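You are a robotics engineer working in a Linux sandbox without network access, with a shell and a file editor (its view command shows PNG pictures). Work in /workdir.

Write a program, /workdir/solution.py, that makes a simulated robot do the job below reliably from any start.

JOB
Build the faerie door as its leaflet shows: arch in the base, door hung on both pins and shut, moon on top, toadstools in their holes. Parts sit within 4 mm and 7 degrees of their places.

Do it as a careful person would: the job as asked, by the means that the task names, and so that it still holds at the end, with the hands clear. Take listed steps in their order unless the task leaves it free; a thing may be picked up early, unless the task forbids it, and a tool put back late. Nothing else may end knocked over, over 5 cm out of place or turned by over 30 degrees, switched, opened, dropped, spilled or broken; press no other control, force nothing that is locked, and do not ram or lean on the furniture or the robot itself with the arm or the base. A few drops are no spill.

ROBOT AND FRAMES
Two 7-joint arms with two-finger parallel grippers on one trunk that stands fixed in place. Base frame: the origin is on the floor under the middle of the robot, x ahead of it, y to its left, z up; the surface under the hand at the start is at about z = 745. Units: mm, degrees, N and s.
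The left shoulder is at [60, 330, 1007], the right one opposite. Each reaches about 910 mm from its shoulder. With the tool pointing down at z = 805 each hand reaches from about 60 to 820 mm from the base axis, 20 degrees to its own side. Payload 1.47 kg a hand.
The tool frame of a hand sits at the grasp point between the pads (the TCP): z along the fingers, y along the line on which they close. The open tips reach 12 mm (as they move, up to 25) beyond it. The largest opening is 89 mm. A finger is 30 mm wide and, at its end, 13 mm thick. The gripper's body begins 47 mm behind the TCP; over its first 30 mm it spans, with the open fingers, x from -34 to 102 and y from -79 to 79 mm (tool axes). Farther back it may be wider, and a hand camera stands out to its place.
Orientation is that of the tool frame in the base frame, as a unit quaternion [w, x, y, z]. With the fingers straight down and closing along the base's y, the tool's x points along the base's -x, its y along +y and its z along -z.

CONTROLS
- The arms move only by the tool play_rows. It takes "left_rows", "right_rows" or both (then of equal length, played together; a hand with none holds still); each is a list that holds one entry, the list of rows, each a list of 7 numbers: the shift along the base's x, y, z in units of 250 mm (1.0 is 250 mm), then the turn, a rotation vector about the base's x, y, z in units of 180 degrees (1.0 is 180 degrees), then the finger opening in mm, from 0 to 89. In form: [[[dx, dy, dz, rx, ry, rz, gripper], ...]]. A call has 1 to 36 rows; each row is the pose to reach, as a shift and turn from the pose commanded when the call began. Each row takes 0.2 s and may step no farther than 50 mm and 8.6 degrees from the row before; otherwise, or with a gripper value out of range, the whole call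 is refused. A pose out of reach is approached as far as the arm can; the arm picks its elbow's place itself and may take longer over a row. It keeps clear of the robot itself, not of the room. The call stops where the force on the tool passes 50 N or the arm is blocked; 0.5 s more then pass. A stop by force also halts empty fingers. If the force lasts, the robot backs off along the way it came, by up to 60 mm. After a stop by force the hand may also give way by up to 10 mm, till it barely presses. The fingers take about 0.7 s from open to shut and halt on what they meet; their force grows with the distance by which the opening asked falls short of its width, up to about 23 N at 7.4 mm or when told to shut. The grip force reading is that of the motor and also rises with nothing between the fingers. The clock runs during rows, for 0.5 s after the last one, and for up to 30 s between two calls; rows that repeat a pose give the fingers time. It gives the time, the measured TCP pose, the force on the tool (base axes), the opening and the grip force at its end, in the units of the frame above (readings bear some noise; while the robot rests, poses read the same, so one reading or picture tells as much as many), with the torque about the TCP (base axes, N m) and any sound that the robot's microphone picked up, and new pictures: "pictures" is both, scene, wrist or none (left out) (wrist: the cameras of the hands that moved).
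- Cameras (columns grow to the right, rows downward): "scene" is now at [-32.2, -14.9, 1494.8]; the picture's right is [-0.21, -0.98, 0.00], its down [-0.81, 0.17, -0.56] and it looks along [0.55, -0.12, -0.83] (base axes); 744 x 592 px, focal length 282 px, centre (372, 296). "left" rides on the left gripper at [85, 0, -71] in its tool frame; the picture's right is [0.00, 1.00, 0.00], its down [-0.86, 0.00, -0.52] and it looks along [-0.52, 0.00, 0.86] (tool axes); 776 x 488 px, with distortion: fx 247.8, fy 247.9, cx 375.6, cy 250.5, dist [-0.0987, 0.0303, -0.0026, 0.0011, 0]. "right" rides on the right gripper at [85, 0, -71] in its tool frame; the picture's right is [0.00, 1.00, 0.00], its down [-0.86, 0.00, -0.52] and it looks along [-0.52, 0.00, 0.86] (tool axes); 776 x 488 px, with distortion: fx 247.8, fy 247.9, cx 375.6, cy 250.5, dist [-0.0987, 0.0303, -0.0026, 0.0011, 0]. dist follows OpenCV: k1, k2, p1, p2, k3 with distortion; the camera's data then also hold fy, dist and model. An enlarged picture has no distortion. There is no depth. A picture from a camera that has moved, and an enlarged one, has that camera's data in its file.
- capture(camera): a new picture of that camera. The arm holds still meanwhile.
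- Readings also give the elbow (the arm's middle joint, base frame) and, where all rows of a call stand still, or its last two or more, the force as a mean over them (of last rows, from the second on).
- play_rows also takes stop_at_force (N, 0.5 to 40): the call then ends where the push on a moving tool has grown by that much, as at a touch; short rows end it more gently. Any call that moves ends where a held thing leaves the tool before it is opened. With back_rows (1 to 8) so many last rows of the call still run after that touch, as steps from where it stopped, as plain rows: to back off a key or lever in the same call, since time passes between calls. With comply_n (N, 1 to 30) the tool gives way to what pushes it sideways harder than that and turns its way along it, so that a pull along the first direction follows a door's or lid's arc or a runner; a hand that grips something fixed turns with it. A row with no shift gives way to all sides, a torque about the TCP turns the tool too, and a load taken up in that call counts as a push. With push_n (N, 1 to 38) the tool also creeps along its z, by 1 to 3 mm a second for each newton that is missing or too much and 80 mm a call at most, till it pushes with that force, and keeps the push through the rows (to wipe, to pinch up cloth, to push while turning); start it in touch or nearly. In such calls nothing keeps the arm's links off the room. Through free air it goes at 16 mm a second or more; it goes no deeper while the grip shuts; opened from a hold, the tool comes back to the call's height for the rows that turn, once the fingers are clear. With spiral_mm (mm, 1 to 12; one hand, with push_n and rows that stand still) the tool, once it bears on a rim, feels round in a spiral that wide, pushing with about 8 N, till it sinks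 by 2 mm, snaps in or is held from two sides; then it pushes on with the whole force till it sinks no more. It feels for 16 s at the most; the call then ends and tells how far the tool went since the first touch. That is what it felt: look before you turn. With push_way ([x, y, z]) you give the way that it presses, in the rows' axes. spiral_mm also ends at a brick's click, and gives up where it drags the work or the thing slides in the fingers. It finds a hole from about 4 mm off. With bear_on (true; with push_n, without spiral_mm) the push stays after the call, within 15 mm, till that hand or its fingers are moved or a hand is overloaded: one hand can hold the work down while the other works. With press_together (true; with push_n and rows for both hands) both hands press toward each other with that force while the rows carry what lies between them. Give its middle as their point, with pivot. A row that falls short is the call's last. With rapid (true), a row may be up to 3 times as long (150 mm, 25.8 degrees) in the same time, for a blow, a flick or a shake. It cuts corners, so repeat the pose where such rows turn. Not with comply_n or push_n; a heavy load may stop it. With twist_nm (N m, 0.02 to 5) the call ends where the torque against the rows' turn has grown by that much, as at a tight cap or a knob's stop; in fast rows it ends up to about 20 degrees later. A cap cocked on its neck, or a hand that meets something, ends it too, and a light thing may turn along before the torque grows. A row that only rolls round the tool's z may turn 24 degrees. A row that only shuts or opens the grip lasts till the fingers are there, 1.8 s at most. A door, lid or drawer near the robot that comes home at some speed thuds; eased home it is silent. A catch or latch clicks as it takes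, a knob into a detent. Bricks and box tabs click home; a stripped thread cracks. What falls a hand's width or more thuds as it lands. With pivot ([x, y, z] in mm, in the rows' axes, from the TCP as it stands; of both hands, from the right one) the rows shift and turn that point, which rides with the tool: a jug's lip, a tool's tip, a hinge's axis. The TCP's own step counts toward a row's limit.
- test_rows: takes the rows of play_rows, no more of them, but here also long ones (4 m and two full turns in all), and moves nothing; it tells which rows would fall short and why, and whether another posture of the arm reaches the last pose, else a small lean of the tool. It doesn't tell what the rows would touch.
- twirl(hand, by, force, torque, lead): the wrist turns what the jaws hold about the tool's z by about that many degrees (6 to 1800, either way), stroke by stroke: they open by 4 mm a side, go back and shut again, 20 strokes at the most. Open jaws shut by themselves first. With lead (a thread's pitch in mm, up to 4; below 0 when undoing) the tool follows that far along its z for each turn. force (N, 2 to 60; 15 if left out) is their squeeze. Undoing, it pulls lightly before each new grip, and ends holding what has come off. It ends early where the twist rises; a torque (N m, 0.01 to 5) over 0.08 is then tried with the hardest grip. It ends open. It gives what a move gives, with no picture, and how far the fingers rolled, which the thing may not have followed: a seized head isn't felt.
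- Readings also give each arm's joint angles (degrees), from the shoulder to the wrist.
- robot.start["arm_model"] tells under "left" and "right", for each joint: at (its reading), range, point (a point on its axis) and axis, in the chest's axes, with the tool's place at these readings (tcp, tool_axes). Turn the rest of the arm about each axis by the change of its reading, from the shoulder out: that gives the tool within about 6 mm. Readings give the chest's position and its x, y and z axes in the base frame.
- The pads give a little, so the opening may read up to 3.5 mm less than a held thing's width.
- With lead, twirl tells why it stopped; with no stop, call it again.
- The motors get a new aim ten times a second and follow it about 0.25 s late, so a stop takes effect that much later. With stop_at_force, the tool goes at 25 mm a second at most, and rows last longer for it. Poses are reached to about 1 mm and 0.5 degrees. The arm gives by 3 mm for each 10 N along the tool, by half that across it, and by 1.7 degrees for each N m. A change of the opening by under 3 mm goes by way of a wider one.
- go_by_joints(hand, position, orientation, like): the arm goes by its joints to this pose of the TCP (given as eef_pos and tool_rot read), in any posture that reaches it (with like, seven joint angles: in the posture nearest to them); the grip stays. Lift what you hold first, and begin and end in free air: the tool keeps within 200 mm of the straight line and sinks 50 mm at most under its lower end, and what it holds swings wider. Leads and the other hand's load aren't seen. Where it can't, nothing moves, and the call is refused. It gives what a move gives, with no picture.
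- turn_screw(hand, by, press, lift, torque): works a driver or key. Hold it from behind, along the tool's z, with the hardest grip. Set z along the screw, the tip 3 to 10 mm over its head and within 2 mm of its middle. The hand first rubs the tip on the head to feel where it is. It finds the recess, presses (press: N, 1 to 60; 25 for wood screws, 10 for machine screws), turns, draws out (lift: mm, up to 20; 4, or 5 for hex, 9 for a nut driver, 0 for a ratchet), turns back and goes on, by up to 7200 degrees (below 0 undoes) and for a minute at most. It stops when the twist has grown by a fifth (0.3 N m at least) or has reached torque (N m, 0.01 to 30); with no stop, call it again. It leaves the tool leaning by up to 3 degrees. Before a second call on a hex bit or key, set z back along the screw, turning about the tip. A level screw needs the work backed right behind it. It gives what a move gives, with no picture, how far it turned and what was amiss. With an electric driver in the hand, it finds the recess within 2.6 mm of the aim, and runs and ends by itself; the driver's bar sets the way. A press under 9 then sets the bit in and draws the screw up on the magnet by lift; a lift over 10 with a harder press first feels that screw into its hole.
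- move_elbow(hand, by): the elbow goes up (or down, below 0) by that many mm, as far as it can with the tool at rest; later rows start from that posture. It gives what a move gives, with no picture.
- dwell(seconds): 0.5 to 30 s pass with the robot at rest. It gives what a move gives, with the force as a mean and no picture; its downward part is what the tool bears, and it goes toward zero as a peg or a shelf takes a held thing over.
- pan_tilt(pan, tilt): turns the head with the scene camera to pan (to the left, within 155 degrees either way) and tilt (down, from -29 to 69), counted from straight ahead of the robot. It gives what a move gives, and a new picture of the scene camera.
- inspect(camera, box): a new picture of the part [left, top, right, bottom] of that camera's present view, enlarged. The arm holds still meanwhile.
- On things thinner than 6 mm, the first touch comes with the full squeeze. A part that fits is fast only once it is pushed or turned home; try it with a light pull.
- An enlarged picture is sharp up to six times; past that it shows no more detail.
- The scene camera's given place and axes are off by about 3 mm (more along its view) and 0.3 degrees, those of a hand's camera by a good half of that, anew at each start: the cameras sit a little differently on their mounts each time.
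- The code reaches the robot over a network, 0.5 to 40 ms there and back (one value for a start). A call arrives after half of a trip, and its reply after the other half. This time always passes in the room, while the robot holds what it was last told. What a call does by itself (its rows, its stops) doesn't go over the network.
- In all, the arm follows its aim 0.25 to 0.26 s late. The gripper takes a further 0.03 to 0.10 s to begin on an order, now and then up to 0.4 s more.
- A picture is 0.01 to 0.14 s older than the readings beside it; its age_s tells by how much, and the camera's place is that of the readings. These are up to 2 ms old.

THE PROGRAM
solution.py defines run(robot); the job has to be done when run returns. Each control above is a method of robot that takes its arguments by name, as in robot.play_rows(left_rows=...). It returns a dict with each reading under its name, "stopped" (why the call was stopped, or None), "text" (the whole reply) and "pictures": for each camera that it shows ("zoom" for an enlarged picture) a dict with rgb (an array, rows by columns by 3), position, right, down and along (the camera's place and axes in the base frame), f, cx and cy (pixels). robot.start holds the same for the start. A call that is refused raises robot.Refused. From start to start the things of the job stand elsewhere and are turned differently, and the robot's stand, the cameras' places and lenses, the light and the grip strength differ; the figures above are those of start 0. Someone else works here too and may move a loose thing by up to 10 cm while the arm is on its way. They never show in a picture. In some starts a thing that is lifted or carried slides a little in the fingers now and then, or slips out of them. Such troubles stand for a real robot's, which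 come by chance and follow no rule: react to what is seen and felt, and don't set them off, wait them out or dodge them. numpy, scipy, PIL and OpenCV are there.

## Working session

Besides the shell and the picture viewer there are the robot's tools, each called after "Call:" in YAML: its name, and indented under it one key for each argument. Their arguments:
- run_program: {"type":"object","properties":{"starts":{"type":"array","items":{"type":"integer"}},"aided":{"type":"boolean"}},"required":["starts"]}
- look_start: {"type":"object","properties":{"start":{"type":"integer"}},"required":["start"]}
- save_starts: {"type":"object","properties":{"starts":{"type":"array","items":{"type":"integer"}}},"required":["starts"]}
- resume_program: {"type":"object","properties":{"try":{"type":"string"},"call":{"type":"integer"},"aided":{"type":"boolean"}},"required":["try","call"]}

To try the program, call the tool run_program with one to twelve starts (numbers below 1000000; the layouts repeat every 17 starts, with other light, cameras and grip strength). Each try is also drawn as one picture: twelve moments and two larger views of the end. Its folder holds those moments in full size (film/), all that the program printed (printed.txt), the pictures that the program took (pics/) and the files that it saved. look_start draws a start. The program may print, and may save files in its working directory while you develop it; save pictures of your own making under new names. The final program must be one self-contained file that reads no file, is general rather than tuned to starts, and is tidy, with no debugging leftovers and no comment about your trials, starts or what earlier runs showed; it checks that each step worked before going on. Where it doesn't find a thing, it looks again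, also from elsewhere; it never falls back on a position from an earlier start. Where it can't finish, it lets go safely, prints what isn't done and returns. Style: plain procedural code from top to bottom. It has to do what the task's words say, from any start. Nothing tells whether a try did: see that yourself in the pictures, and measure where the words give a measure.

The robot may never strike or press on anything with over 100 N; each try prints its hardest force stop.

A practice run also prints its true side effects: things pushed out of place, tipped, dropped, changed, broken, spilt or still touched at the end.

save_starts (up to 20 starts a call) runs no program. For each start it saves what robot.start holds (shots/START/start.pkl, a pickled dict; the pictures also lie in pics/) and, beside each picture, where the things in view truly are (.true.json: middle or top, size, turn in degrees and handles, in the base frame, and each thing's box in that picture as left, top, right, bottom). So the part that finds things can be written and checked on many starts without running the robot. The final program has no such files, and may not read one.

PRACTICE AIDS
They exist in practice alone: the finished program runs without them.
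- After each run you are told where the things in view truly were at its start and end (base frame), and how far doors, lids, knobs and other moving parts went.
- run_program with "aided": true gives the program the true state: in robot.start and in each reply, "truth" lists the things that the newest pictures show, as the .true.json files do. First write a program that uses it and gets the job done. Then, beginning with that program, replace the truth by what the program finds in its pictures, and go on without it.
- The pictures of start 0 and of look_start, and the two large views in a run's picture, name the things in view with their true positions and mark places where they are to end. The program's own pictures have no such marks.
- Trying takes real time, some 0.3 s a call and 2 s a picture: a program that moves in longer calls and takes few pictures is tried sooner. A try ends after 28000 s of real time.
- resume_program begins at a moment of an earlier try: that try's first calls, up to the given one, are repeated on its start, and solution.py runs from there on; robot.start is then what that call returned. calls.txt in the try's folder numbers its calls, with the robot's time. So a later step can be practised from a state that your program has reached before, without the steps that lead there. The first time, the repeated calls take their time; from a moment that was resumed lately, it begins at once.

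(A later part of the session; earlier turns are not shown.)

Call:
run_program:
  starts: [0,2,4,8,9,10,12,13]
  aided: true

```text
start 0: the program ran to its end; ended at 426 s after 183 calls; force stops 0; side effects: none; picture: runs/017_start0/film.png
truly, at the start (base frame, mm): mossy base middle [449.0, -344.0, 768.0], turned -12.0 degrees; stone arch middle [502.0, -11.0, 835.0], turned -98.0 degrees; teal faerie door middle [396.0, 12.0, 810.0], turned -98.0 degrees; gold moon topper middle [492.0, -106.0, 772.0], turned -176.0 degrees; red toadstool middle [359.0, -208.0, 792.0], turned 141.0 degrees; purple toadstool middle [344.0, -21.0, 783.0], turned -62.0 degrees; faerie door project board middle [420.0, -131.0, 755.0], turned -98.0 degrees; door leaflet middle [715.0, 87.0, 878.0], turned -90.0 degrees; purple t-shirt middle [431.0, -588.0, 783.0]; laundry tray middle [427.0, -580.0, 772.0], turned -90.0 degrees
truly, at the end (base frame, mm): mossy base middle [449.0, -344.0, 768.0], turned -12.0 degrees; stone arch middle [453.0, -320.0, 848.0], turned -12.0 degrees; teal faerie door middle [444.0, -329.0, 842.0], turned -11.0 degrees; gold moon topper middle [492.0, -106.0, 772.0], turned -176.0 degrees; red toadstool middle [359.0, -208.0, 792.0], turned 141.0 degrees; purple toadstool middle [344.0, -21.0, 783.0], turned -62.0 degrees; purple t-shirt middle [431.0, -588.0, 783.0]; laundry tray middle [427.0, -580.0, 772.0], turned -90.0 degrees; faerie door project board middle [420.0, -131.0, 755.0], turned -98.0 degrees; folded green t-shirt middle [407.0, 355.0, 776.0], turned -89.0 degrees; folded green t-shirt middle [417.0, 359.0, 755.0], turned -91.0 degrees; half moon middle [372.0, 553.0, 751.0], turned -65.0 degrees
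arch: the arch was let go
door: the door was let go
Traceback (most recent call last):
  File "solution.py", line 1825, in run
    try: _run(robot)
         ~~~~^^^^^^^
  File "solution.py", line 1717, in run
    while left and fit_part(left[0]):
                   ~~~~~~~~^^^^^^^^^
  File "solution.py", line 1851, in fit_part
    if name == _LAST or not ok: raise RuntimeError(f'practice over {name} {ok}')
                                ^^^^^^^^^^^^^^^^^^^^^^^^^^^^^^^^^^^^^^^^^^^^^^^^
RuntimeError: practice over door True

calls 183 pics 62 clock 425.7 real 516

start 2: the program ran to its end; ended at 371 s after 168 calls; force stops 0; side effects: none; picture: runs/017_start2/film.png
truly, at the start (base frame, mm): mossy base middle [494.0, -282.0, 768.0], turned -96.0 degrees; stone arch middle [539.0, -56.0, 835.0], turned -96.0 degrees; teal faerie door middle [432.0, -36.0, 810.0], turned -96.0 degrees; gold moon topper middle [594.0, -32.0, 772.0], turned 75.0 degrees; red toadstool middle [315.0, -289.0, 792.0], turned 171.0 degrees; purple toadstool middle [614.0, -152.0, 774.0], turned -153.0 degrees; faerie door project board middle [461.0, -178.0, 755.0], turned -96.0 degrees; door leaflet middle [786.0, 27.0, 878.0], turned -93.0 degrees; purple t-shirt middle [481.0, -638.0, 783.0]; laundry tray middle [477.0, -630.0, 772.0], turned -90.0 degrees; folded green t-shirt middle [457.0, 305.0, 776.0], turned -89.0 degrees; folded green t-shirt middle [467.0, 309.0, 755.0], turned -91.0 degrees
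truly, at the end (base frame, mm): mossy base middle [494.0, -282.0, 768.0], turned -96.0 degrees; stone arch middle [518.0, -286.0, 848.0], turned -96.0 degrees; teal faerie door middle [509.0, -277.0, 842.0], turned -96.0 degrees; gold moon topper middle [594.0, -32.0, 772.0], turned 75.0 degrees; red toadstool middle [315.0, -289.0, 792.0], turned 171.0 degrees; purple toadstool middle [614.0, -152.0, 774.0], turned -153.0 degrees; faerie door project board middle [461.0, -178.0, 755.0], turned -96.0 degrees; folded green t-shirt middle [457.0, 305.0, 776.0], turned -89.0 degrees; purple t-shirt middle [481.0, -638.0, 783.0]; door leaflet middle [786.0, 27.0, 878.0], turned -93.0 degrees; laundry tray middle [477.0, -630.0, 772.0], turned -90.0 degrees; folded green t-shirt middle [467.0, 309.0, 755.0], turned -91.0 degrees; half moon middle [422.0, 503.0, 751.0], turned -65.0 degrees; sign letter a middle [337.0, 497.0, 751.0], turned -70.0 degrees
arch: the arch was let go
door: the door was let go
Traceback (most recent call last):
  File "solution.py", line 1825, in run
    try: _run(robot)
         ~~~~^^^^^^^
  File "solution.py", line 1717, in run
    while left and fit_part(left[0]):
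                   ~~~~~~~~^^^^^^^^^
  File "solution.py", line 1851, in fit_part
    if name == _LAST or not ok: raise RuntimeError(f'practice over {name} {ok}')
                                ^^^^^^^^^^^^^^^^^^^^^^^^^^^^^^^^^^^^^^^^^^^^^^^^
RuntimeError: practice over door True

calls 168 pics 56 clock 370.8 real 416

start 4: the program ran to its end; ended at 364 s after 160 calls; force stops 0; side effects: none; picture: runs/017_start4/film.png
truly, at the start (base frame, mm): mossy base middle [560.0, -49.0, 768.0], turned -9.0 degrees; stone arch middle [531.0, 184.0, 835.0], turned -90.0 degrees; teal faerie door middle [423.0, 192.0, 810.0], turned -90.0 degrees; gold moon topper middle [463.0, 115.0, 772.0], turned -39.0 degrees; red toadstool middle [462.0, -211.0, 783.0], turned -55.0 degrees; purple toadstool middle [292.0, -29.0, 774.0], turned -140.0 degrees; purple t-shirt middle [481.0, -438.0, 783.0]; laundry tray middle [477.0, -430.0, 772.0], turned -90.0 degrees; faerie door project board middle [468.0, 54.0, 755.0], turned -90.0 degrees
truly, at the end (base frame, mm): mossy base middle [560.0, -49.0, 768.0], turned -9.0 degrees; stone arch middle [564.0, -25.0, 848.0], turned -8.0 degrees; teal faerie door middle [554.0, -34.0, 842.0], turned -8.0 degrees; gold moon topper middle [464.0, 115.0, 772.0], turned -41.0 degrees; red toadstool middle [462.0, -211.0, 783.0], turned -55.0 degrees; purple toadstool middle [292.0, -29.0, 774.0], turned -140.0 degrees; faerie door project board middle [468.0, 54.0, 755.0], turned -90.0 degrees; purple t-shirt middle [481.0, -438.0, 783.0]; door leaflet middle [762.0, 295.0, 878.0], turned -92.0 degrees; laundry tray middle [477.0, -430.0, 772.0], turned -90.0 degrees
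arch: the arch was let go
door: the door was let go
Traceback (most recent call last):
  File "solution.py", line 1825, in run
    try: _run(robot)
         ~~~~^^^^^^^
  File "solution.py", line 1717, in run
    while left and fit_part(left[0]):
                   ~~~~~~~~^^^^^^^^^
  File "solution.py", line 1851, in fit_part
    if name == _LAST or not ok: raise RuntimeError(f'practice over {name} {ok}')
                                ^^^^^^^^^^^^^^^^^^^^^^^^^^^^^^^^^^^^^^^^^^^^^^^^
RuntimeError: practice over door True

calls 160 pics 57 clock 363.7 real 417

start 8: the program ran to its end; ended at 488 s after 229 calls; force stops 0; side effects: none; picture: runs/017_start8/film.png
truly, at the start (base frame, mm): mossy base middle [490.0, -262.0, 768.0], turned -97.0 degrees; stone arch middle [521.0, 8.0, 835.0], turned -90.0 degrees; teal faerie door middle [413.0, 15.0, 810.0], turned -90.0 degrees; gold moon topper middle [633.0, -166.0, 763.0], turned 58.0 degrees; red toadstool middle [638.0, -81.0, 783.0], turned 9.0 degrees; purple toadstool middle [372.0, -399.0, 774.0], turned -138.0 degrees; faerie door project board middle [459.0, -123.0, 755.0], turned -90.0 degrees; folded green t-shirt middle [457.0, 305.0, 776.0], turned -89.0 degrees; folded green t-shirt middle [467.0, 309.0, 755.0], turned -91.0 degrees; purple t-shirt middle [481.0, -638.0, 783.0]; laundry tray middle [477.0, -630.0, 772.0], turned -90.0 degrees
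truly, at the end (base frame, mm): mossy base middle [490.0, -262.0, 768.0], turned -97.0 degrees; stone arch middle [514.0, -265.0, 848.0], turned -97.0 degrees; teal faerie door middle [505.0, -256.0, 842.0], turned -96.0 degrees; gold moon topper middle [633.0, -166.0, 763.0], turned 58.0 degrees; red toadstool middle [638.0, -81.0, 783.0], turned 9.0 degrees; purple toadstool middle [372.0, -399.0, 774.0], turned -138.0 degrees; faerie door project board middle [459.0, -123.0, 755.0], turned -90.0 degrees; purple t-shirt middle [481.0, -638.0, 783.0]; laundry tray middle [477.0, -630.0, 772.0], turned -90.0 degrees; folded green t-shirt middle [457.0, 305.0, 776.0], turned -89.0 degrees; folded green t-shirt middle [467.0, 309.0, 755.0], turned -91.0 degrees; half moon middle [422.0, 503.0, 751.0], turned -65.0 degrees; sign letter a middle [337.0, 497.0, 751.0], turned -70.0 degrees
arch: the arch was let go
door: the door was let go
Traceback (most recent call last):
  File "solution.py", line 1825, in run
    try: _run(robot)
         ~~~~^^^^^^^
  File "solution.py", line 1717, in run
    while left and fit_part(left[0]):
                   ~~~~~~~~^^^^^^^^^
  File "solution.py", line 1851, in fit_part
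    if name == _LAST or not ok: raise RuntimeError(f'practice over {name} {ok}')
                                ^^^^^^^^^^^^^^^^^^^^^^^^^^^^^^^^^^^^^^^^^^^^^^^^
RuntimeError: practice over door True

calls 229 pics 73 clock 487.7 real 562

start 9: the program ran to its end; ended at 495 s after 227 calls; force stops 0; side effects: none; picture: runs/017_start9/film.png
truly, at the start (base frame, mm): mossy base middle [633.0, -77.0, 768.0], turned -22.0 degrees; stone arch middle [582.0, 199.0, 835.0], turned -90.0 degrees; teal faerie door middle [473.0, 207.0, 810.0], turned -90.0 degrees; gold moon topper middle [343.0, 49.0, 763.0], turned 48.0 degrees; red toadstool middle [444.0, 106.0, 792.0], turned 72.0 degrees; purple toadstool middle [353.0, -148.0, 774.0], turned -32.0 degrees; faerie door project board middle [519.0, 69.0, 755.0], turned -90.0 degrees; purple t-shirt middle [531.0, -438.0, 783.0]; laundry tray middle [527.0, -430.0, 772.0], turned -90.0 degrees; folded green t-shirt middle [507.0, 506.0, 776.0], turned -89.0 degrees; folded green t-shirt middle [517.0, 510.0, 755.0], turned -91.0 degrees; door leaflet middle [807.0, 267.0, 878.0], turned -96.0 degrees
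truly, at the end (base frame, mm): mossy base middle [633.0, -77.0, 768.0], turned -22.0 degrees; stone arch middle [642.0, -53.0, 848.0], turned -22.0 degrees; teal faerie door middle [631.0, -60.0, 842.0], turned -21.0 degrees; gold moon topper middle [343.0, 49.0, 763.0], turned 48.0 degrees; red toadstool middle [444.0, 106.0, 792.0], turned 72.0 degrees; purple toadstool middle [353.0, -148.0, 774.0], turned -32.0 degrees; faerie door project board middle [519.0, 69.0, 755.0], turned -90.0 degrees; purple t-shirt middle [531.0, -438.0, 783.0]; laundry tray middle [527.0, -430.0, 772.0], turned -90.0 degrees; folded green t-shirt middle [507.0, 506.0, 776.0], turned -89.0 degrees; door leaflet middle [807.0, 267.0, 878.0], turned -96.0 degrees; folded green t-shirt middle [517.0, 510.0, 755.0], turned -91.0 degrees
arch: the arch was let go
door: the door was let go
Traceback (most recent call last):
  File "solution.py", line 1825, in run
    try: _run(robot)
         ~~~~^^^^^^^
  File "solution.py", line 1717, in run
    while left and fit_part(left[0]):
                   ~~~~~~~~^^^^^^^^^
  File "solution.py", line 1851, in fit_part
    if name == _LAST or not ok: raise RuntimeError(f'practice over {name} {ok}')
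                                ^^^^^^^^^^^^^^^^^^^^^^^^^^^^^^^^^^^^^^^^^^^^^^^^
RuntimeError: practice over door True

calls 227 pics 81 clock 495.0 real 556

start 10: the program ran to its end; ended at 447 s after 187 calls; force stops 0; side effects: none; picture: runs/017_start10/film.png
truly, at the start (base frame, mm): mossy base middle [571.0, -259.0, 768.0], turned -26.0 degrees; stone arch middle [531.0, 40.0, 835.0], turned -90.0 degrees; teal faerie door middle [422.0, 48.0, 810.0], turned -90.0 degrees; gold moon topper middle [442.0, -49.0, 772.0], turned 76.0 degrees; red toadstool middle [307.0, -134.0, 783.0], turned -164.0 degrees; purple toadstool middle [391.0, -312.0, 783.0], turned -21.0 degrees; purple t-shirt middle [481.0, -588.0, 783.0]; laundry tray middle [477.0, -580.0, 772.0], turned -90.0 degrees; faerie door project board middle [467.0, -90.0, 755.0], turned -90.0 degrees; folded green t-shirt middle [457.0, 355.0, 776.0], turned -89.0 degrees; folded green t-shirt middle [467.0, 359.0, 755.0], turned -91.0 degrees
truly, at the end (base frame, mm): mossy base middle [571.0, -259.0, 768.0], turned -26.0 degrees; stone arch middle [582.0, -237.0, 848.0], turned -26.0 degrees; teal faerie door middle [571.0, -243.0, 842.0], turned -25.0 degrees; gold moon topper middle [442.0, -49.0, 772.0], turned 76.0 degrees; red toadstool middle [307.0, -134.0, 783.0], turned -164.0 degrees; purple toadstool middle [373.0, -285.0, 772.0], turned -14.0 degrees; faerie door project board middle [467.0, -90.0, 755.0], turned -90.0 degrees; purple t-shirt middle [481.0, -588.0, 783.0]; laundry tray middle [477.0, -580.0, 772.0], turned -90.0 degrees; folded green t-shirt middle [457.0, 355.0, 776.0], turned -89.0 degrees; folded green t-shirt middle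 [467.0, 359.0, 755.0], turned -91.0 degrees; half moon middle [422.0, 553.0, 751.0], turned -65.0 degrees; sign letter a middle [337.0, 547.0, 751.0], turned -70.0 degrees
arch: the arch was let go
door: the door was let go
door: no hand can reach the front of the door
door: no hand can reach the front of the door
Traceback (most recent call last):
  File "solution.py", line 1825, in run
    try: _run(robot)
         ~~~~^^^^^^^
  File "solution.py", line 1717, in run
    while left and fit_part(left[0]):
                   ~~~~~~~~^^^^^^^^^
  File "solution.py", line 1851, in fit_part
    if name == _LAST or not ok: raise RuntimeError(f'practice over {name} {ok}')
                                ^^^^^^^^^^^^^^^^^^^^^^^^^^^^^^^^^^^^^^^^^^^^^^^^
RuntimeError: practice over door True

calls 187 pics 62 clock 447.4 real 509

start 12: the program ran to its end; ended at 571 s after 247 calls; force stops 0; side effects: none; picture: runs/017_start12/film.png
truly, at the start (base frame, mm): mossy base middle [506.0, -314.0, 768.0], turned -147.0 degrees; stone arch middle [594.0, 11.0, 835.0], turned -97.0 degrees; teal faerie door middle [487.0, 33.0, 810.0], turned -97.0 degrees; gold moon topper middle [496.0, -68.0, 772.0], turned -113.0 degrees; red toadstool middle [346.0, -216.0, 783.0], turned 123.0 degrees; purple toadstool middle [378.0, -92.0, 783.0], turned 131.0 degrees; purple t-shirt middle [531.0, -588.0, 783.0]; laundry tray middle [527.0, -580.0, 772.0], turned -90.0 degrees; faerie door project board middle [514.0, -110.0, 755.0], turned -97.0 degrees
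truly, at the end (base frame, mm): mossy base middle [506.0, -314.0, 768.0], turned -147.0 degrees; stone arch middle [520.0, -334.0, 848.0], turned -147.0 degrees; teal faerie door middle [521.0, -321.0, 842.0], turned -146.0 degrees; gold moon topper middle [423.0, -29.0, 769.0], turned 144.0 degrees; red toadstool middle [346.0, -216.0, 783.0], turned 123.0 degrees; purple toadstool middle [378.0, -92.0, 783.0], turned 131.0 degrees; faerie door project board middle [514.0, -110.0, 755.0], turned -97.0 degrees; purple t-shirt middle [531.0, -588.0, 783.0]; laundry tray middle [527.0, -580.0, 772.0], turned -90.0 degrees; folded green t-shirt middle [507.0, 356.0, 776.0], turned -89.0 degrees; folded green t-shirt middle [517.0, 360.0, 755.0], turned -91.0 degrees; sign letter a middle [387.0, 547.0, 751.0], turned -70.0 degrees
arch: the arch was let go
door: the door was let go
Traceback (most recent call last):
  File "solution.py", line 1825, in run
    try: _run(robot)
         ~~~~^^^^^^^
  File "solution.py", line 1717, in run
    while left and fit_part(left[0]):
                   ~~~~~~~~^^^^^^^^^
  File "solution.py", line 1851, in fit_part
    if name == _LAST or not ok: raise RuntimeError(f'practice over {name} {ok}')
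                                ^^^^^^^^^^^^^^^^^^^^^^^^^^^^^^^^^^^^^^^^^^^^^^^^
RuntimeError: practice over door True

calls 247 pics 85 clock 571.0 real 610

start 13: the program ran to its end; ended at 451 s after 227 calls; force stops 0; side effects: none; picture: runs/017_start13/film.png
truly, at the start (base frame, mm): mossy base middle [481.0, -158.0, 768.0], turned 161.0 degrees; stone arch middle [513.0, 103.0, 835.0], turned -94.0 degrees; teal faerie door middle [405.0, 119.0, 810.0], turned -94.0 degrees; gold moon topper middle [620.0, 96.0, 763.0], turned -90.0 degrees; red toadstool middle [305.0, -9.0, 792.0], turned -121.0 degrees; purple toadstool middle [365.0, -344.0, 774.0], turned -115.0 degrees; faerie door project board middle [440.0, -22.0, 755.0], turned -94.0 degrees; door leaflet middle [770.0, 159.0, 878.0], turned -97.0 degrees; folded green t-shirt middle [457.0, 405.0, 776.0], turned -89.0 degrees; folded green t-shirt middle [467.0, 410.0, 755.0], turned -91.0 degrees; purple t-shirt middle [481.0, -538.0, 783.0]; laundry tray middle [477.0, -530.0, 772.0], turned -90.0 degrees
truly, at the end (base frame, mm): mossy base middle [481.0, -158.0, 768.0], turned 161.0 degrees; stone arch middle [472.0, -181.0, 848.0], turned 161.0 degrees; teal faerie door middle [483.0, -174.0, 842.0], turned 162.0 degrees; gold moon topper middle [620.0, 96.0, 763.0], turned -90.0 degrees; red toadstool middle [305.0, -9.0, 792.0], turned -121.0 degrees; purple toadstool middle [365.0, -344.0, 774.0], turned -115.0 degrees; faerie door project board middle [440.0, -22.0, 755.0], turned -94.0 degrees; folded green t-shirt middle [457.0, 405.0, 776.0], turned -89.0 degrees; purple t-shirt middle [481.0, -538.0, 783.0]; laundry tray middle [477.0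, -530.0, 772.0], turned -90.0 degrees; folded green t-shirt middle [467.0, 410.0, 755.0], turned -91.0 degrees; door leaflet middle [770.0, 159.0, 878.0], turned -97.0 degrees
arch: the arch was let go
door: the door was let go
Traceback (most recent call last):
  File "solution.py", line 1825, in run
    try: _run(robot)
         ~~~~^^^^^^^
  File "solution.py", line 1717, in run
    while left and fit_part(left[0]):
                   ~~~~~~~~^^^^^^^^^
  File "solution.py", line 1851, in fit_part
    if name == _LAST or not ok: raise RuntimeError(f'practice over {name} {ok}')
                                ^^^^^^^^^^^^^^^^^^^^^^^^^^^^^^^^^^^^^^^^^^^^^^^^
RuntimeError: practice over door True

calls 227 pics 75 clock 451.4 real 541
```

```bash
cd /workdir && ls && ls dev dev/src && wc -l dev/src/* && cat dev/mk.sh && python3 dev/stat.py 017
```

```text
__pycache__
dev
pics
runs
shots
solution.py
start0
dev:
bundle.py
chain.py
dumpimg.py
e1.py
e2.py
e3.py
ed.py
exp1.py
exp_drop.py
lg.sh
lib0.py
mk.sh
mont.py
off.py
plantest.py
rect.py
src
src_bak_015
stat.py
tpl.py
truth.py

dev/src:
10_geometry.py
20_shapes.py
30_vision.py
40_arms.py
50_looking.py
60_planning.py
70_job.py
90_dev.py
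  166 dev/src/10_geometry.py
  117 dev/src/20_shapes.py
  266 dev/src/30_vision.py
  279 dev/src/40_arms.py
  333 dev/src/50_looking.py
  268 dev/src/60_planning.py
  297 dev/src/70_job.py
  105 dev/src/90_dev.py
 1831 total
#!/bin/bash
cd /workdir
if [ "$1" = final ]; then cat dev/src/[1-7]*.py > solution.py; else cat dev/src/[1-9]*.py "$@" > solution.py; fi
python3 -m py_compile solution.py && wc -l solution.py
017_start0 survey |arch:r(0,0,0) !!the arch was let go survey |arch:r(0,-10,0) ok[3.] |door:r(0,0,0) toboard !!the door was let go survey |door:r(0,-10,0) ok[2.7] shut_door
017_start10 survey |arch:r(0,0,0) !!the arch was let go survey |door:r(0,0,0) !!the door was let go survey |door:r(1,-80,180) toboard ok[2.6] |door:r(0,-10,0) ok[2.1] shut_door !!no hand can reach the front of the door shut_door !!no hand can reach the front of the door shut_door
017_start12 survey |arch:r(0,0,0) !!the arch was let go survey |arch:r(2,-110,0) toboard ok[-0.7] |moon:r(1,0,180) toboard ok[3.7] |arch:l(1,40,180) toboard ok[4.3 4.2] |arch:r(0,10,0) ok[2.6] |door:r(0,0,0) !!the door was let go survey |door:r(0,10,0) ok[3.1] shut_door
017_start13 survey |arch:l(0,0,0) !!the arch was let go survey |arch:r(0,0,0) ok[2.7] |door:r(0,0,0) !!the door was let go survey |door:r(1,60,0) toboard MISS[15.6] ok[16.6 S-12.3 4.3] |door:r(0,10,0) ok[3.4] shut_door
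017_start2 survey |arch:r(0,0,0) !!the arch was let go survey |arch:r(0,-10,0) ok[2.6] |door:r(0,0,0) !!the door was let go survey |door:r(0,-10,0) ok[2.4] shut_door
017_start4 survey |arch:l(0,0,0) !!the arch was let go survey |arch:l(0,-10,0) ok[2.8] |door:l(0,0,0) !!the door was let go survey |door:l(0,-10,0) ok[3.2] shut_door
017_start8 survey |arch:r(0,0,0) !!the arch was let go survey |arch:r(0,10,0) ok[2.6] |door:r(0,0,0) !!the door was let go survey |door:r(1,90,180) toboard ok[3.8] |door:l(1,50,180) toboard ok[3.1] |door:l(0,0,0) ok[2.1] shut_door
017_start9 survey |arch:l(0,-20,0) !!the arch was let go survey |arch:r(2,70,180) ok[2.2] |door:l(0,0,0) !!the door was let go survey |door:l(1,-50,0) toboard MISS[16.3] ok[16.1 S-11.6 4.5] |door:r(0,0,0) slid(19mm,0d) ok[3.3] shut_door
```

```bash
cd /workdir && cat dev/src/70_job*
```

```text
# ---------------------------------------------------------------- handling parts

# The arch would rock along with a spiral, so its pins are felt for by taps at these offsets.
PROBES = [1.8 * turn(Z, bearing) @ X for bearing in (0, 180, 60, 240, 120, 300)]


def set_grip(hand, opening):
    play(hand, [tool(hand)] * 6, opening)


def take(hand, name, grasp):
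    """Checks from just over the part that it is still there, then grips and lifts it."""
    clear = clear_of(name, grasp['T'])
    if not travel(hand, WORLD[name] @ clear, opened(grasp['width'])):
        raise Setback(f'there is no clear path to the {name}')
    T, sure = measure(name, WORLD[name], [photograph(hand, corners(name))], (4, 2, 1), (2, 2, 0.1, 0.1, 0.1, 1))
    if sure < 0.25 or np.linalg.norm(corners(name, T) - corners(name), axis=1).max() > 4:
        raise Setback(f'the {name} is not where it was')
    WORLD[name] = T
    settle(hand, T @ clear @ pose((0, 0, 10)))
    if feel(hand, T @ grasp['T'], 4, 4):
        play(hand, [tool(hand) @ pose((0, 0, -1))])
    elif apart(tool(hand), T @ grasp['T'])[0] > 0.8:
        settle(hand, T @ grasp['T'], stop_at_force=4)
    if apart(tool(hand), T @ grasp['T'])[0] < 4:
        set_grip(hand, 0)
    if abs(STATE[hand + '_grip_width'] - grasp['width'] + 1) > 4:
        set_grip(hand, opened(grasp['width']))
        follow(hand, line(tool(hand), T @ clear, 8))
        raise Setback(f'the fingers did not close on the {name}')
    offset = (inverse(tool(hand)) @ WORLD.pop(name) @ grasp['T'])[:3, 3]
    HELD[hand] = name, shifted(inverse(grasp['T']), offset * (1, 0, 1))
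    up = shifted(tool(hand), 25 * Z)
    follow(hand, line(tool(hand), up, 4) + line(up, shifted(tool(hand), (freed(name, T) - T)[:3, 3]), 6))


def side_views(hand, host, points):
    """Pictures from the head and the idle hand, each set right by the host in it."""
    around = np.vstack([points, corners(host).clip(points.min(axis=0) - 110, points.max(axis=0) + 110)])
    shots = [photograph(camera, around, 10) for camera in ('scene', other_hand(hand))]
    return [shot for shot in shots if align(shot, host, (5, 2.5, 1.5), 0.5)[1] > 0.25]


def measure_hold(hand, host):
    """Sees how the part sits in the fingers now; it may have slid or turned between the pads. Gives by how much."""
    name, hold = HELD[hand]
    frame, shape, before = tool(hand), SHAPES[name], tool(hand) @ hold
    shots = [photograph(hand, corners(name, before), 15)] + side_views(hand, host, corners(name, before))
    doubt = (6, 0.7, 6, 3 if 'round' in shape else 0.7, 5, 0.7)
    Rs = np.array([turn(frame[:3, 1], spin) for spin in RANDOM.normal(0, 12, 200)])
    ps = frame[:3, 3] + Rs @ (before - frame)[:3, 3] + RANDOM.normal(0, 7, (200, 2)) @ frame[:3, [0, 2]].T
    guesses = climb(shape, Rs @ before[:3, :3], ps, shots, in_the_way(name), frame[:3, [0, 2]].T, frame[:3, [1]].T)
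    found = [measure(name, guess, shots, (5, 2.5, 1.2, 1), doubt, frame[:3, :3]) for guess in [before] + [T for T, _ in guesses]]
    T, sure = max(found, key=lambda candidate: candidate[1] - 0.004 * min(sum(apart(candidate[0], before)), 15))
    if sure > 0.2:
        HELD[hand] = name, inverse(frame) @ T
    return np.linalg.norm(corners(name, frame @ HELD[hand][1]) - corners(name, before), axis=1).max()


def host_in_place(hand, host):
    """A look from the carrying hand at what its part goes into."""
    near = corners(host) if host != 'board' else apply(tool(hand) @ HELD[hand][1], list(product((-130, 130), (-130, 130), (0,))))
    return measure_host(host, [photograph(hand, near, 8)])


def carrying(hand, T):
    """The tool's pose that puts the held part at T."""
    return T @ inverse(HELD[hand][1])


def line_up(hand, goal):
    """Brings the part just over its seat, looking again after each large correction."""
    for _ in range(3):
        if measure_hold(hand, goal['host']) < 3:
            break
        settle(hand, carrying(hand, raised(goal, 14, 1)), stop_at_force=5)
    if goal['aside'].any():
        feel(hand, carrying(hand, raised(goal, 11, 1)), 4, 5)
        feel(hand, carrying(hand, raised(goal, 11)), 4, 5)
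        measure_hold(hand, goal['host'])
    settle(hand, carrying(hand, raised(goal, 4)), stop_at_force=5)


def lower(hand, goal, grope):
    """Lowers the part by touch; with grope, it feels round for the seat if it lands on the rim. Gives whether it went in."""
    name, host, depth = HELD[hand][0], goal['host'], goal['depth']
    seat = carrying(hand, raised(goal, -depth))
    below = shifted(seat, -2.5 * Z)

    def height():
        return tool(hand)[2, 3] - seat[2, 3]

    feel(hand, below, 1.5, 3)
    if not depth:
        return True
    rough, grope = height() > 1.5, grope and abs(height() - depth) < 3
    if grope and host != 'arch':
        play(hand, [tool(hand)] * 2, push_n=5, spiral_mm=3, push_way=[0, 0, -1])
    for aside in PROBES if grope and host == 'arch' else ():
        if height() > depth - 3:
            up, over = shifted(tool(hand), 4 * Z), shifted(seat, aside + (height() + 4) * Z)
            play(hand, [up, up, over, over] + line(over, shifted(below, aside), 1.5), stop_at_force=3)
    if 1.5 < height() <= depth - 3:
        feel(hand, shifted(tool(hand), -(height() + 2.5) * Z), 1, 8)
    if rough:
        host_in_place(hand, host)
    measure_hold(hand, host)
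    T = tool(hand) @ HELD[hand][1]
    return on_pins(T) if goal['aside'].any() else sits(name, T, goal)


def lift_out(hand, goal):
    up = shifted(tool(hand), Z * max(carrying(hand, raised(goal, 10))[2, 3] - tool(hand)[2, 3], 3))
    follow(hand, line(tool(hand), up, 3) + line(up, carrying(hand, raised(goal, 14, 1)), 4, 2))


def let_go(hand):
    name, hold = HELD.pop(hand)
    WORLD[name] = tool(hand) @ hold
    set_grip(hand, opened(STATE[hand + '_grip_width']))
    follow(hand, line(tool(hand), WORLD[name] @ clear_of(name, inverse(hold)), 8))


def put(hand, goal):
    """Carries the held part to a goal and seats it there."""
    name, host = HELD[hand][0], goal['host']
    for attempt in range(5):
        over = carrying(hand, raised(goal, 22, 1))
        if apart(tool(hand), over)[0] > 15 and not travel(hand, over):
            raise Setback(f'there is no clear path for the {name}')
        if not host_in_place(hand, host):
            locate(host)
            continue
        line_up(hand, goal)
        if lower(hand, goal, attempt > 0):
            return let_go(hand)
        lift_out(hand, goal)
    raise Setback(f'the {name} does not go in')


def put_down(hand):
    """Frees the hand safely: the part goes back to a stand or onto the board, or else straight down."""
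    name, hold = HELD[hand]
    grasp = dict(T=inverse(hold), width=STATE[hand + '_grip_width'])
    goals = sum(beds(name, tool(hand) @ hold), stands(name))
    goals.sort(key=lambda goal: lean_cost(raised(goal, 0) @ grasp['T']) + goal['cost'])
    goal = next((goal for goal in goals if can_put(hand, name, grasp, goal)), None)
    try:
        if goal:
            put(hand, goal)
    finally:
        if hand in HELD:
            height = corners(name, tool(hand) @ HELD[hand][1])[:, 2].min() - WORLD['table'][2, 3]
            feel(hand, shifted(tool(hand), -height * Z), 3, 4)
            let_go(hand)


def shut_door():
    """Eases the door shut with the edge of the closed fingers, which also sets a forward leaning arch upright."""
    start, fingers = door_angle(), hand_shape(0)['corners']
    for away, along, spin in product((10, 25, 40), (0, 20, -20), (90, -90)):
        R = turn(X, away) @ turn(Y, along) @ turn(Z, spin) @ DOWN
        tips = fingers[fingers[:, 2] > 10] @ R.T
        contact = pose((5 - tips[:, 0].mean(), -2.9 - tips[:, 1].max(), 88 - tips[:, 2].min()), R)
        sweep = [WORLD['arch'] @ hung(a) @ contact for a in np.arange(max(start, 0) + 12, 11, -4)]
        sweep += [upright(WORLD['arch']) @ hung(a) @ contact for a in np.arange(12, -3.1, -1.5)]
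        back = WORLD['arch'] @ hung(12) @ contact
        coming, going = ([shifted(T, height * Z) for height in (45, 22, 0)] for T in (sweep[0], back))
        for hand in sorted(HANDS, key=lambda hand: hand != nearest_hand(back[:3, 3])):
            if (reaches(hand, coming, 0) is not None and reaches(hand, sweep[::2] + going[::-1], 0, ignore=('door',)) is not None
                    and abs(posture(hand, sweep[0]) - posture(hand, back)).max() < 170 and travel(hand, coming[0], 0)):
                if not feel(hand, sweep[0], 5, 5):
                    play(hand, sweep, stop_at_force=4)
                    WORLD.update(arch=upright(WORLD['arch']), door=upright(WORLD['arch']) @ hung(0))
                off = shifted(tool(hand), -10 * WORLD['arch'][:3, 1])
                return follow(hand, line(tool(hand), off, 4) + line(off, shifted(off, 45 * Z), 10))
    raise Setback('no hand can reach the front of the door')


# ---------------------------------------------------------------- the job

def done(name):
    if not at_home(name):
        return False
    straight = name not in ('arch', 'door') or angle(WORLD['arch'][:3, 2], Z) < 1.5
    return straight and (name != 'door' or abs(door_angle()) < 2.5)


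def next_move(name, tried):
    """Home if that can be done; else to where the part is easier to take, or a neighbour out of its way.

    Gives the part to move, and the hand, grasp and goal for it.
    """
    if least_gap(SHAPES['tray'], WORLD['tray'], corners(name), 100) < 70:
        find_tray()
    plan = first_plan(name, ways_home(name) + ways_to_stand(name), tried)
    if plan:
        return name, *plan
    moved = [mover for mover, _, _ in tried]
    for mover in sorted([name] * (not standing(name)) + neighbours(name), key=moved.count):
        if mover != name:
            locate(mover)
        plan = first_plan(mover, ways_to_stand(mover) * (mover != name) + ways_to_lie(mover), tried)
        if plan:
            return mover, *plan
    plan = plan_move(name, homes(name), tried, ignore=('clutter',))
    if plan is None:
        raise Setback(f'there is no way to move the {name}')
    return name, *plan


def recover():
    for hand in HANDS:
        try:
            if hand in HELD:
                put_down(hand)
            rise(hand)
        except Setback as setback:
            print(setback)


def fit_part(name):
    """Does one step of the leaflet, and looks at the result. Gives whether it is done."""
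    tried = []
    for _ in range(14):
        try:
            locate(name)
            if done(name):
                return True
            if name in ('arch', 'door') and at_home('door'):
                shut_door()
                continue
            mover, hand, grasp, goal = next_move(name, tried)
            tried.append((mover, hand, grasp['kind']))
            take(hand, mover, grasp)
            put(hand, goal)
        except Setback as setback:
            print(f'{name}: {setback}')
            recover()
    return False


def prepare():
    """Parks the arms, finds everything and calibrates the cameras."""
    WORLD.update(table=pose((480, -40, 745)), walls=pose())
    for hand in sorted(HANDS, key=lambda hand: apart(tool(hand), PARKED[hand])[0]):
        park(hand)
    find_furniture()
    WORLD['unknown'] = WORLD['table']
    calibrate()
    WORLD.update({name: raised(stands(name)[0], -12) for name in ('arch', 'door')})
    WORLD['tray'] = pose(WORLD['board'][:3, 3] - 450 * Y, turn(Z, -90))  # as near as it can stand, till it is measured
    survey()


def unfinished():
    """A last look at the whole; gives the parts that are not as the leaflet shows."""
    shots = views(nearest_hand(WORLD['arch'][:3, 3]), 'arch', (25, 25, 25), 60)
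    check_host('arch', shots)
    doubtful = []
    for name in PARTS:
        T, sure = measure(name, WORLD[name], shots, (4, 2, 1.5), (3,) * 6)
        WORLD[name] = T if sure > 0.3 else WORLD[name]
        if sure <= 0.3 or not done(name):
            doubtful.append(name)
    return doubtful


def touch_up():
    """Sets right what has shifted meanwhile, till a look at the whole shows nothing amiss. Gives what is not done."""
    for _ in range(3):
        doubtful = unfinished()
        left = [name for name in doubtful if not fit_part(name)]
        if left or not doubtful:
            break
    return left


def run(robot):
    STATE.update(robot.start, robot=robot)
    GRIP.update(left=89.0, right=89.0)
    MOUNT.update({hand: inverse(tool(hand)) @ camera_pose(robot.start['pictures'][hand]) for hand in HANDS}, scene=pose())
    left = list(PARTS)
    try:
        prepare()
        while left and fit_part(left[0]):
            left.pop(0)
        if not left:
            left = touch_up()
        for hand in HANDS:
            park(hand)
    except Setback as setback:
        print(setback)
        recover()
    print('Not done: ' + ', '.join(left) if left else 'The faerie door is built.')
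```

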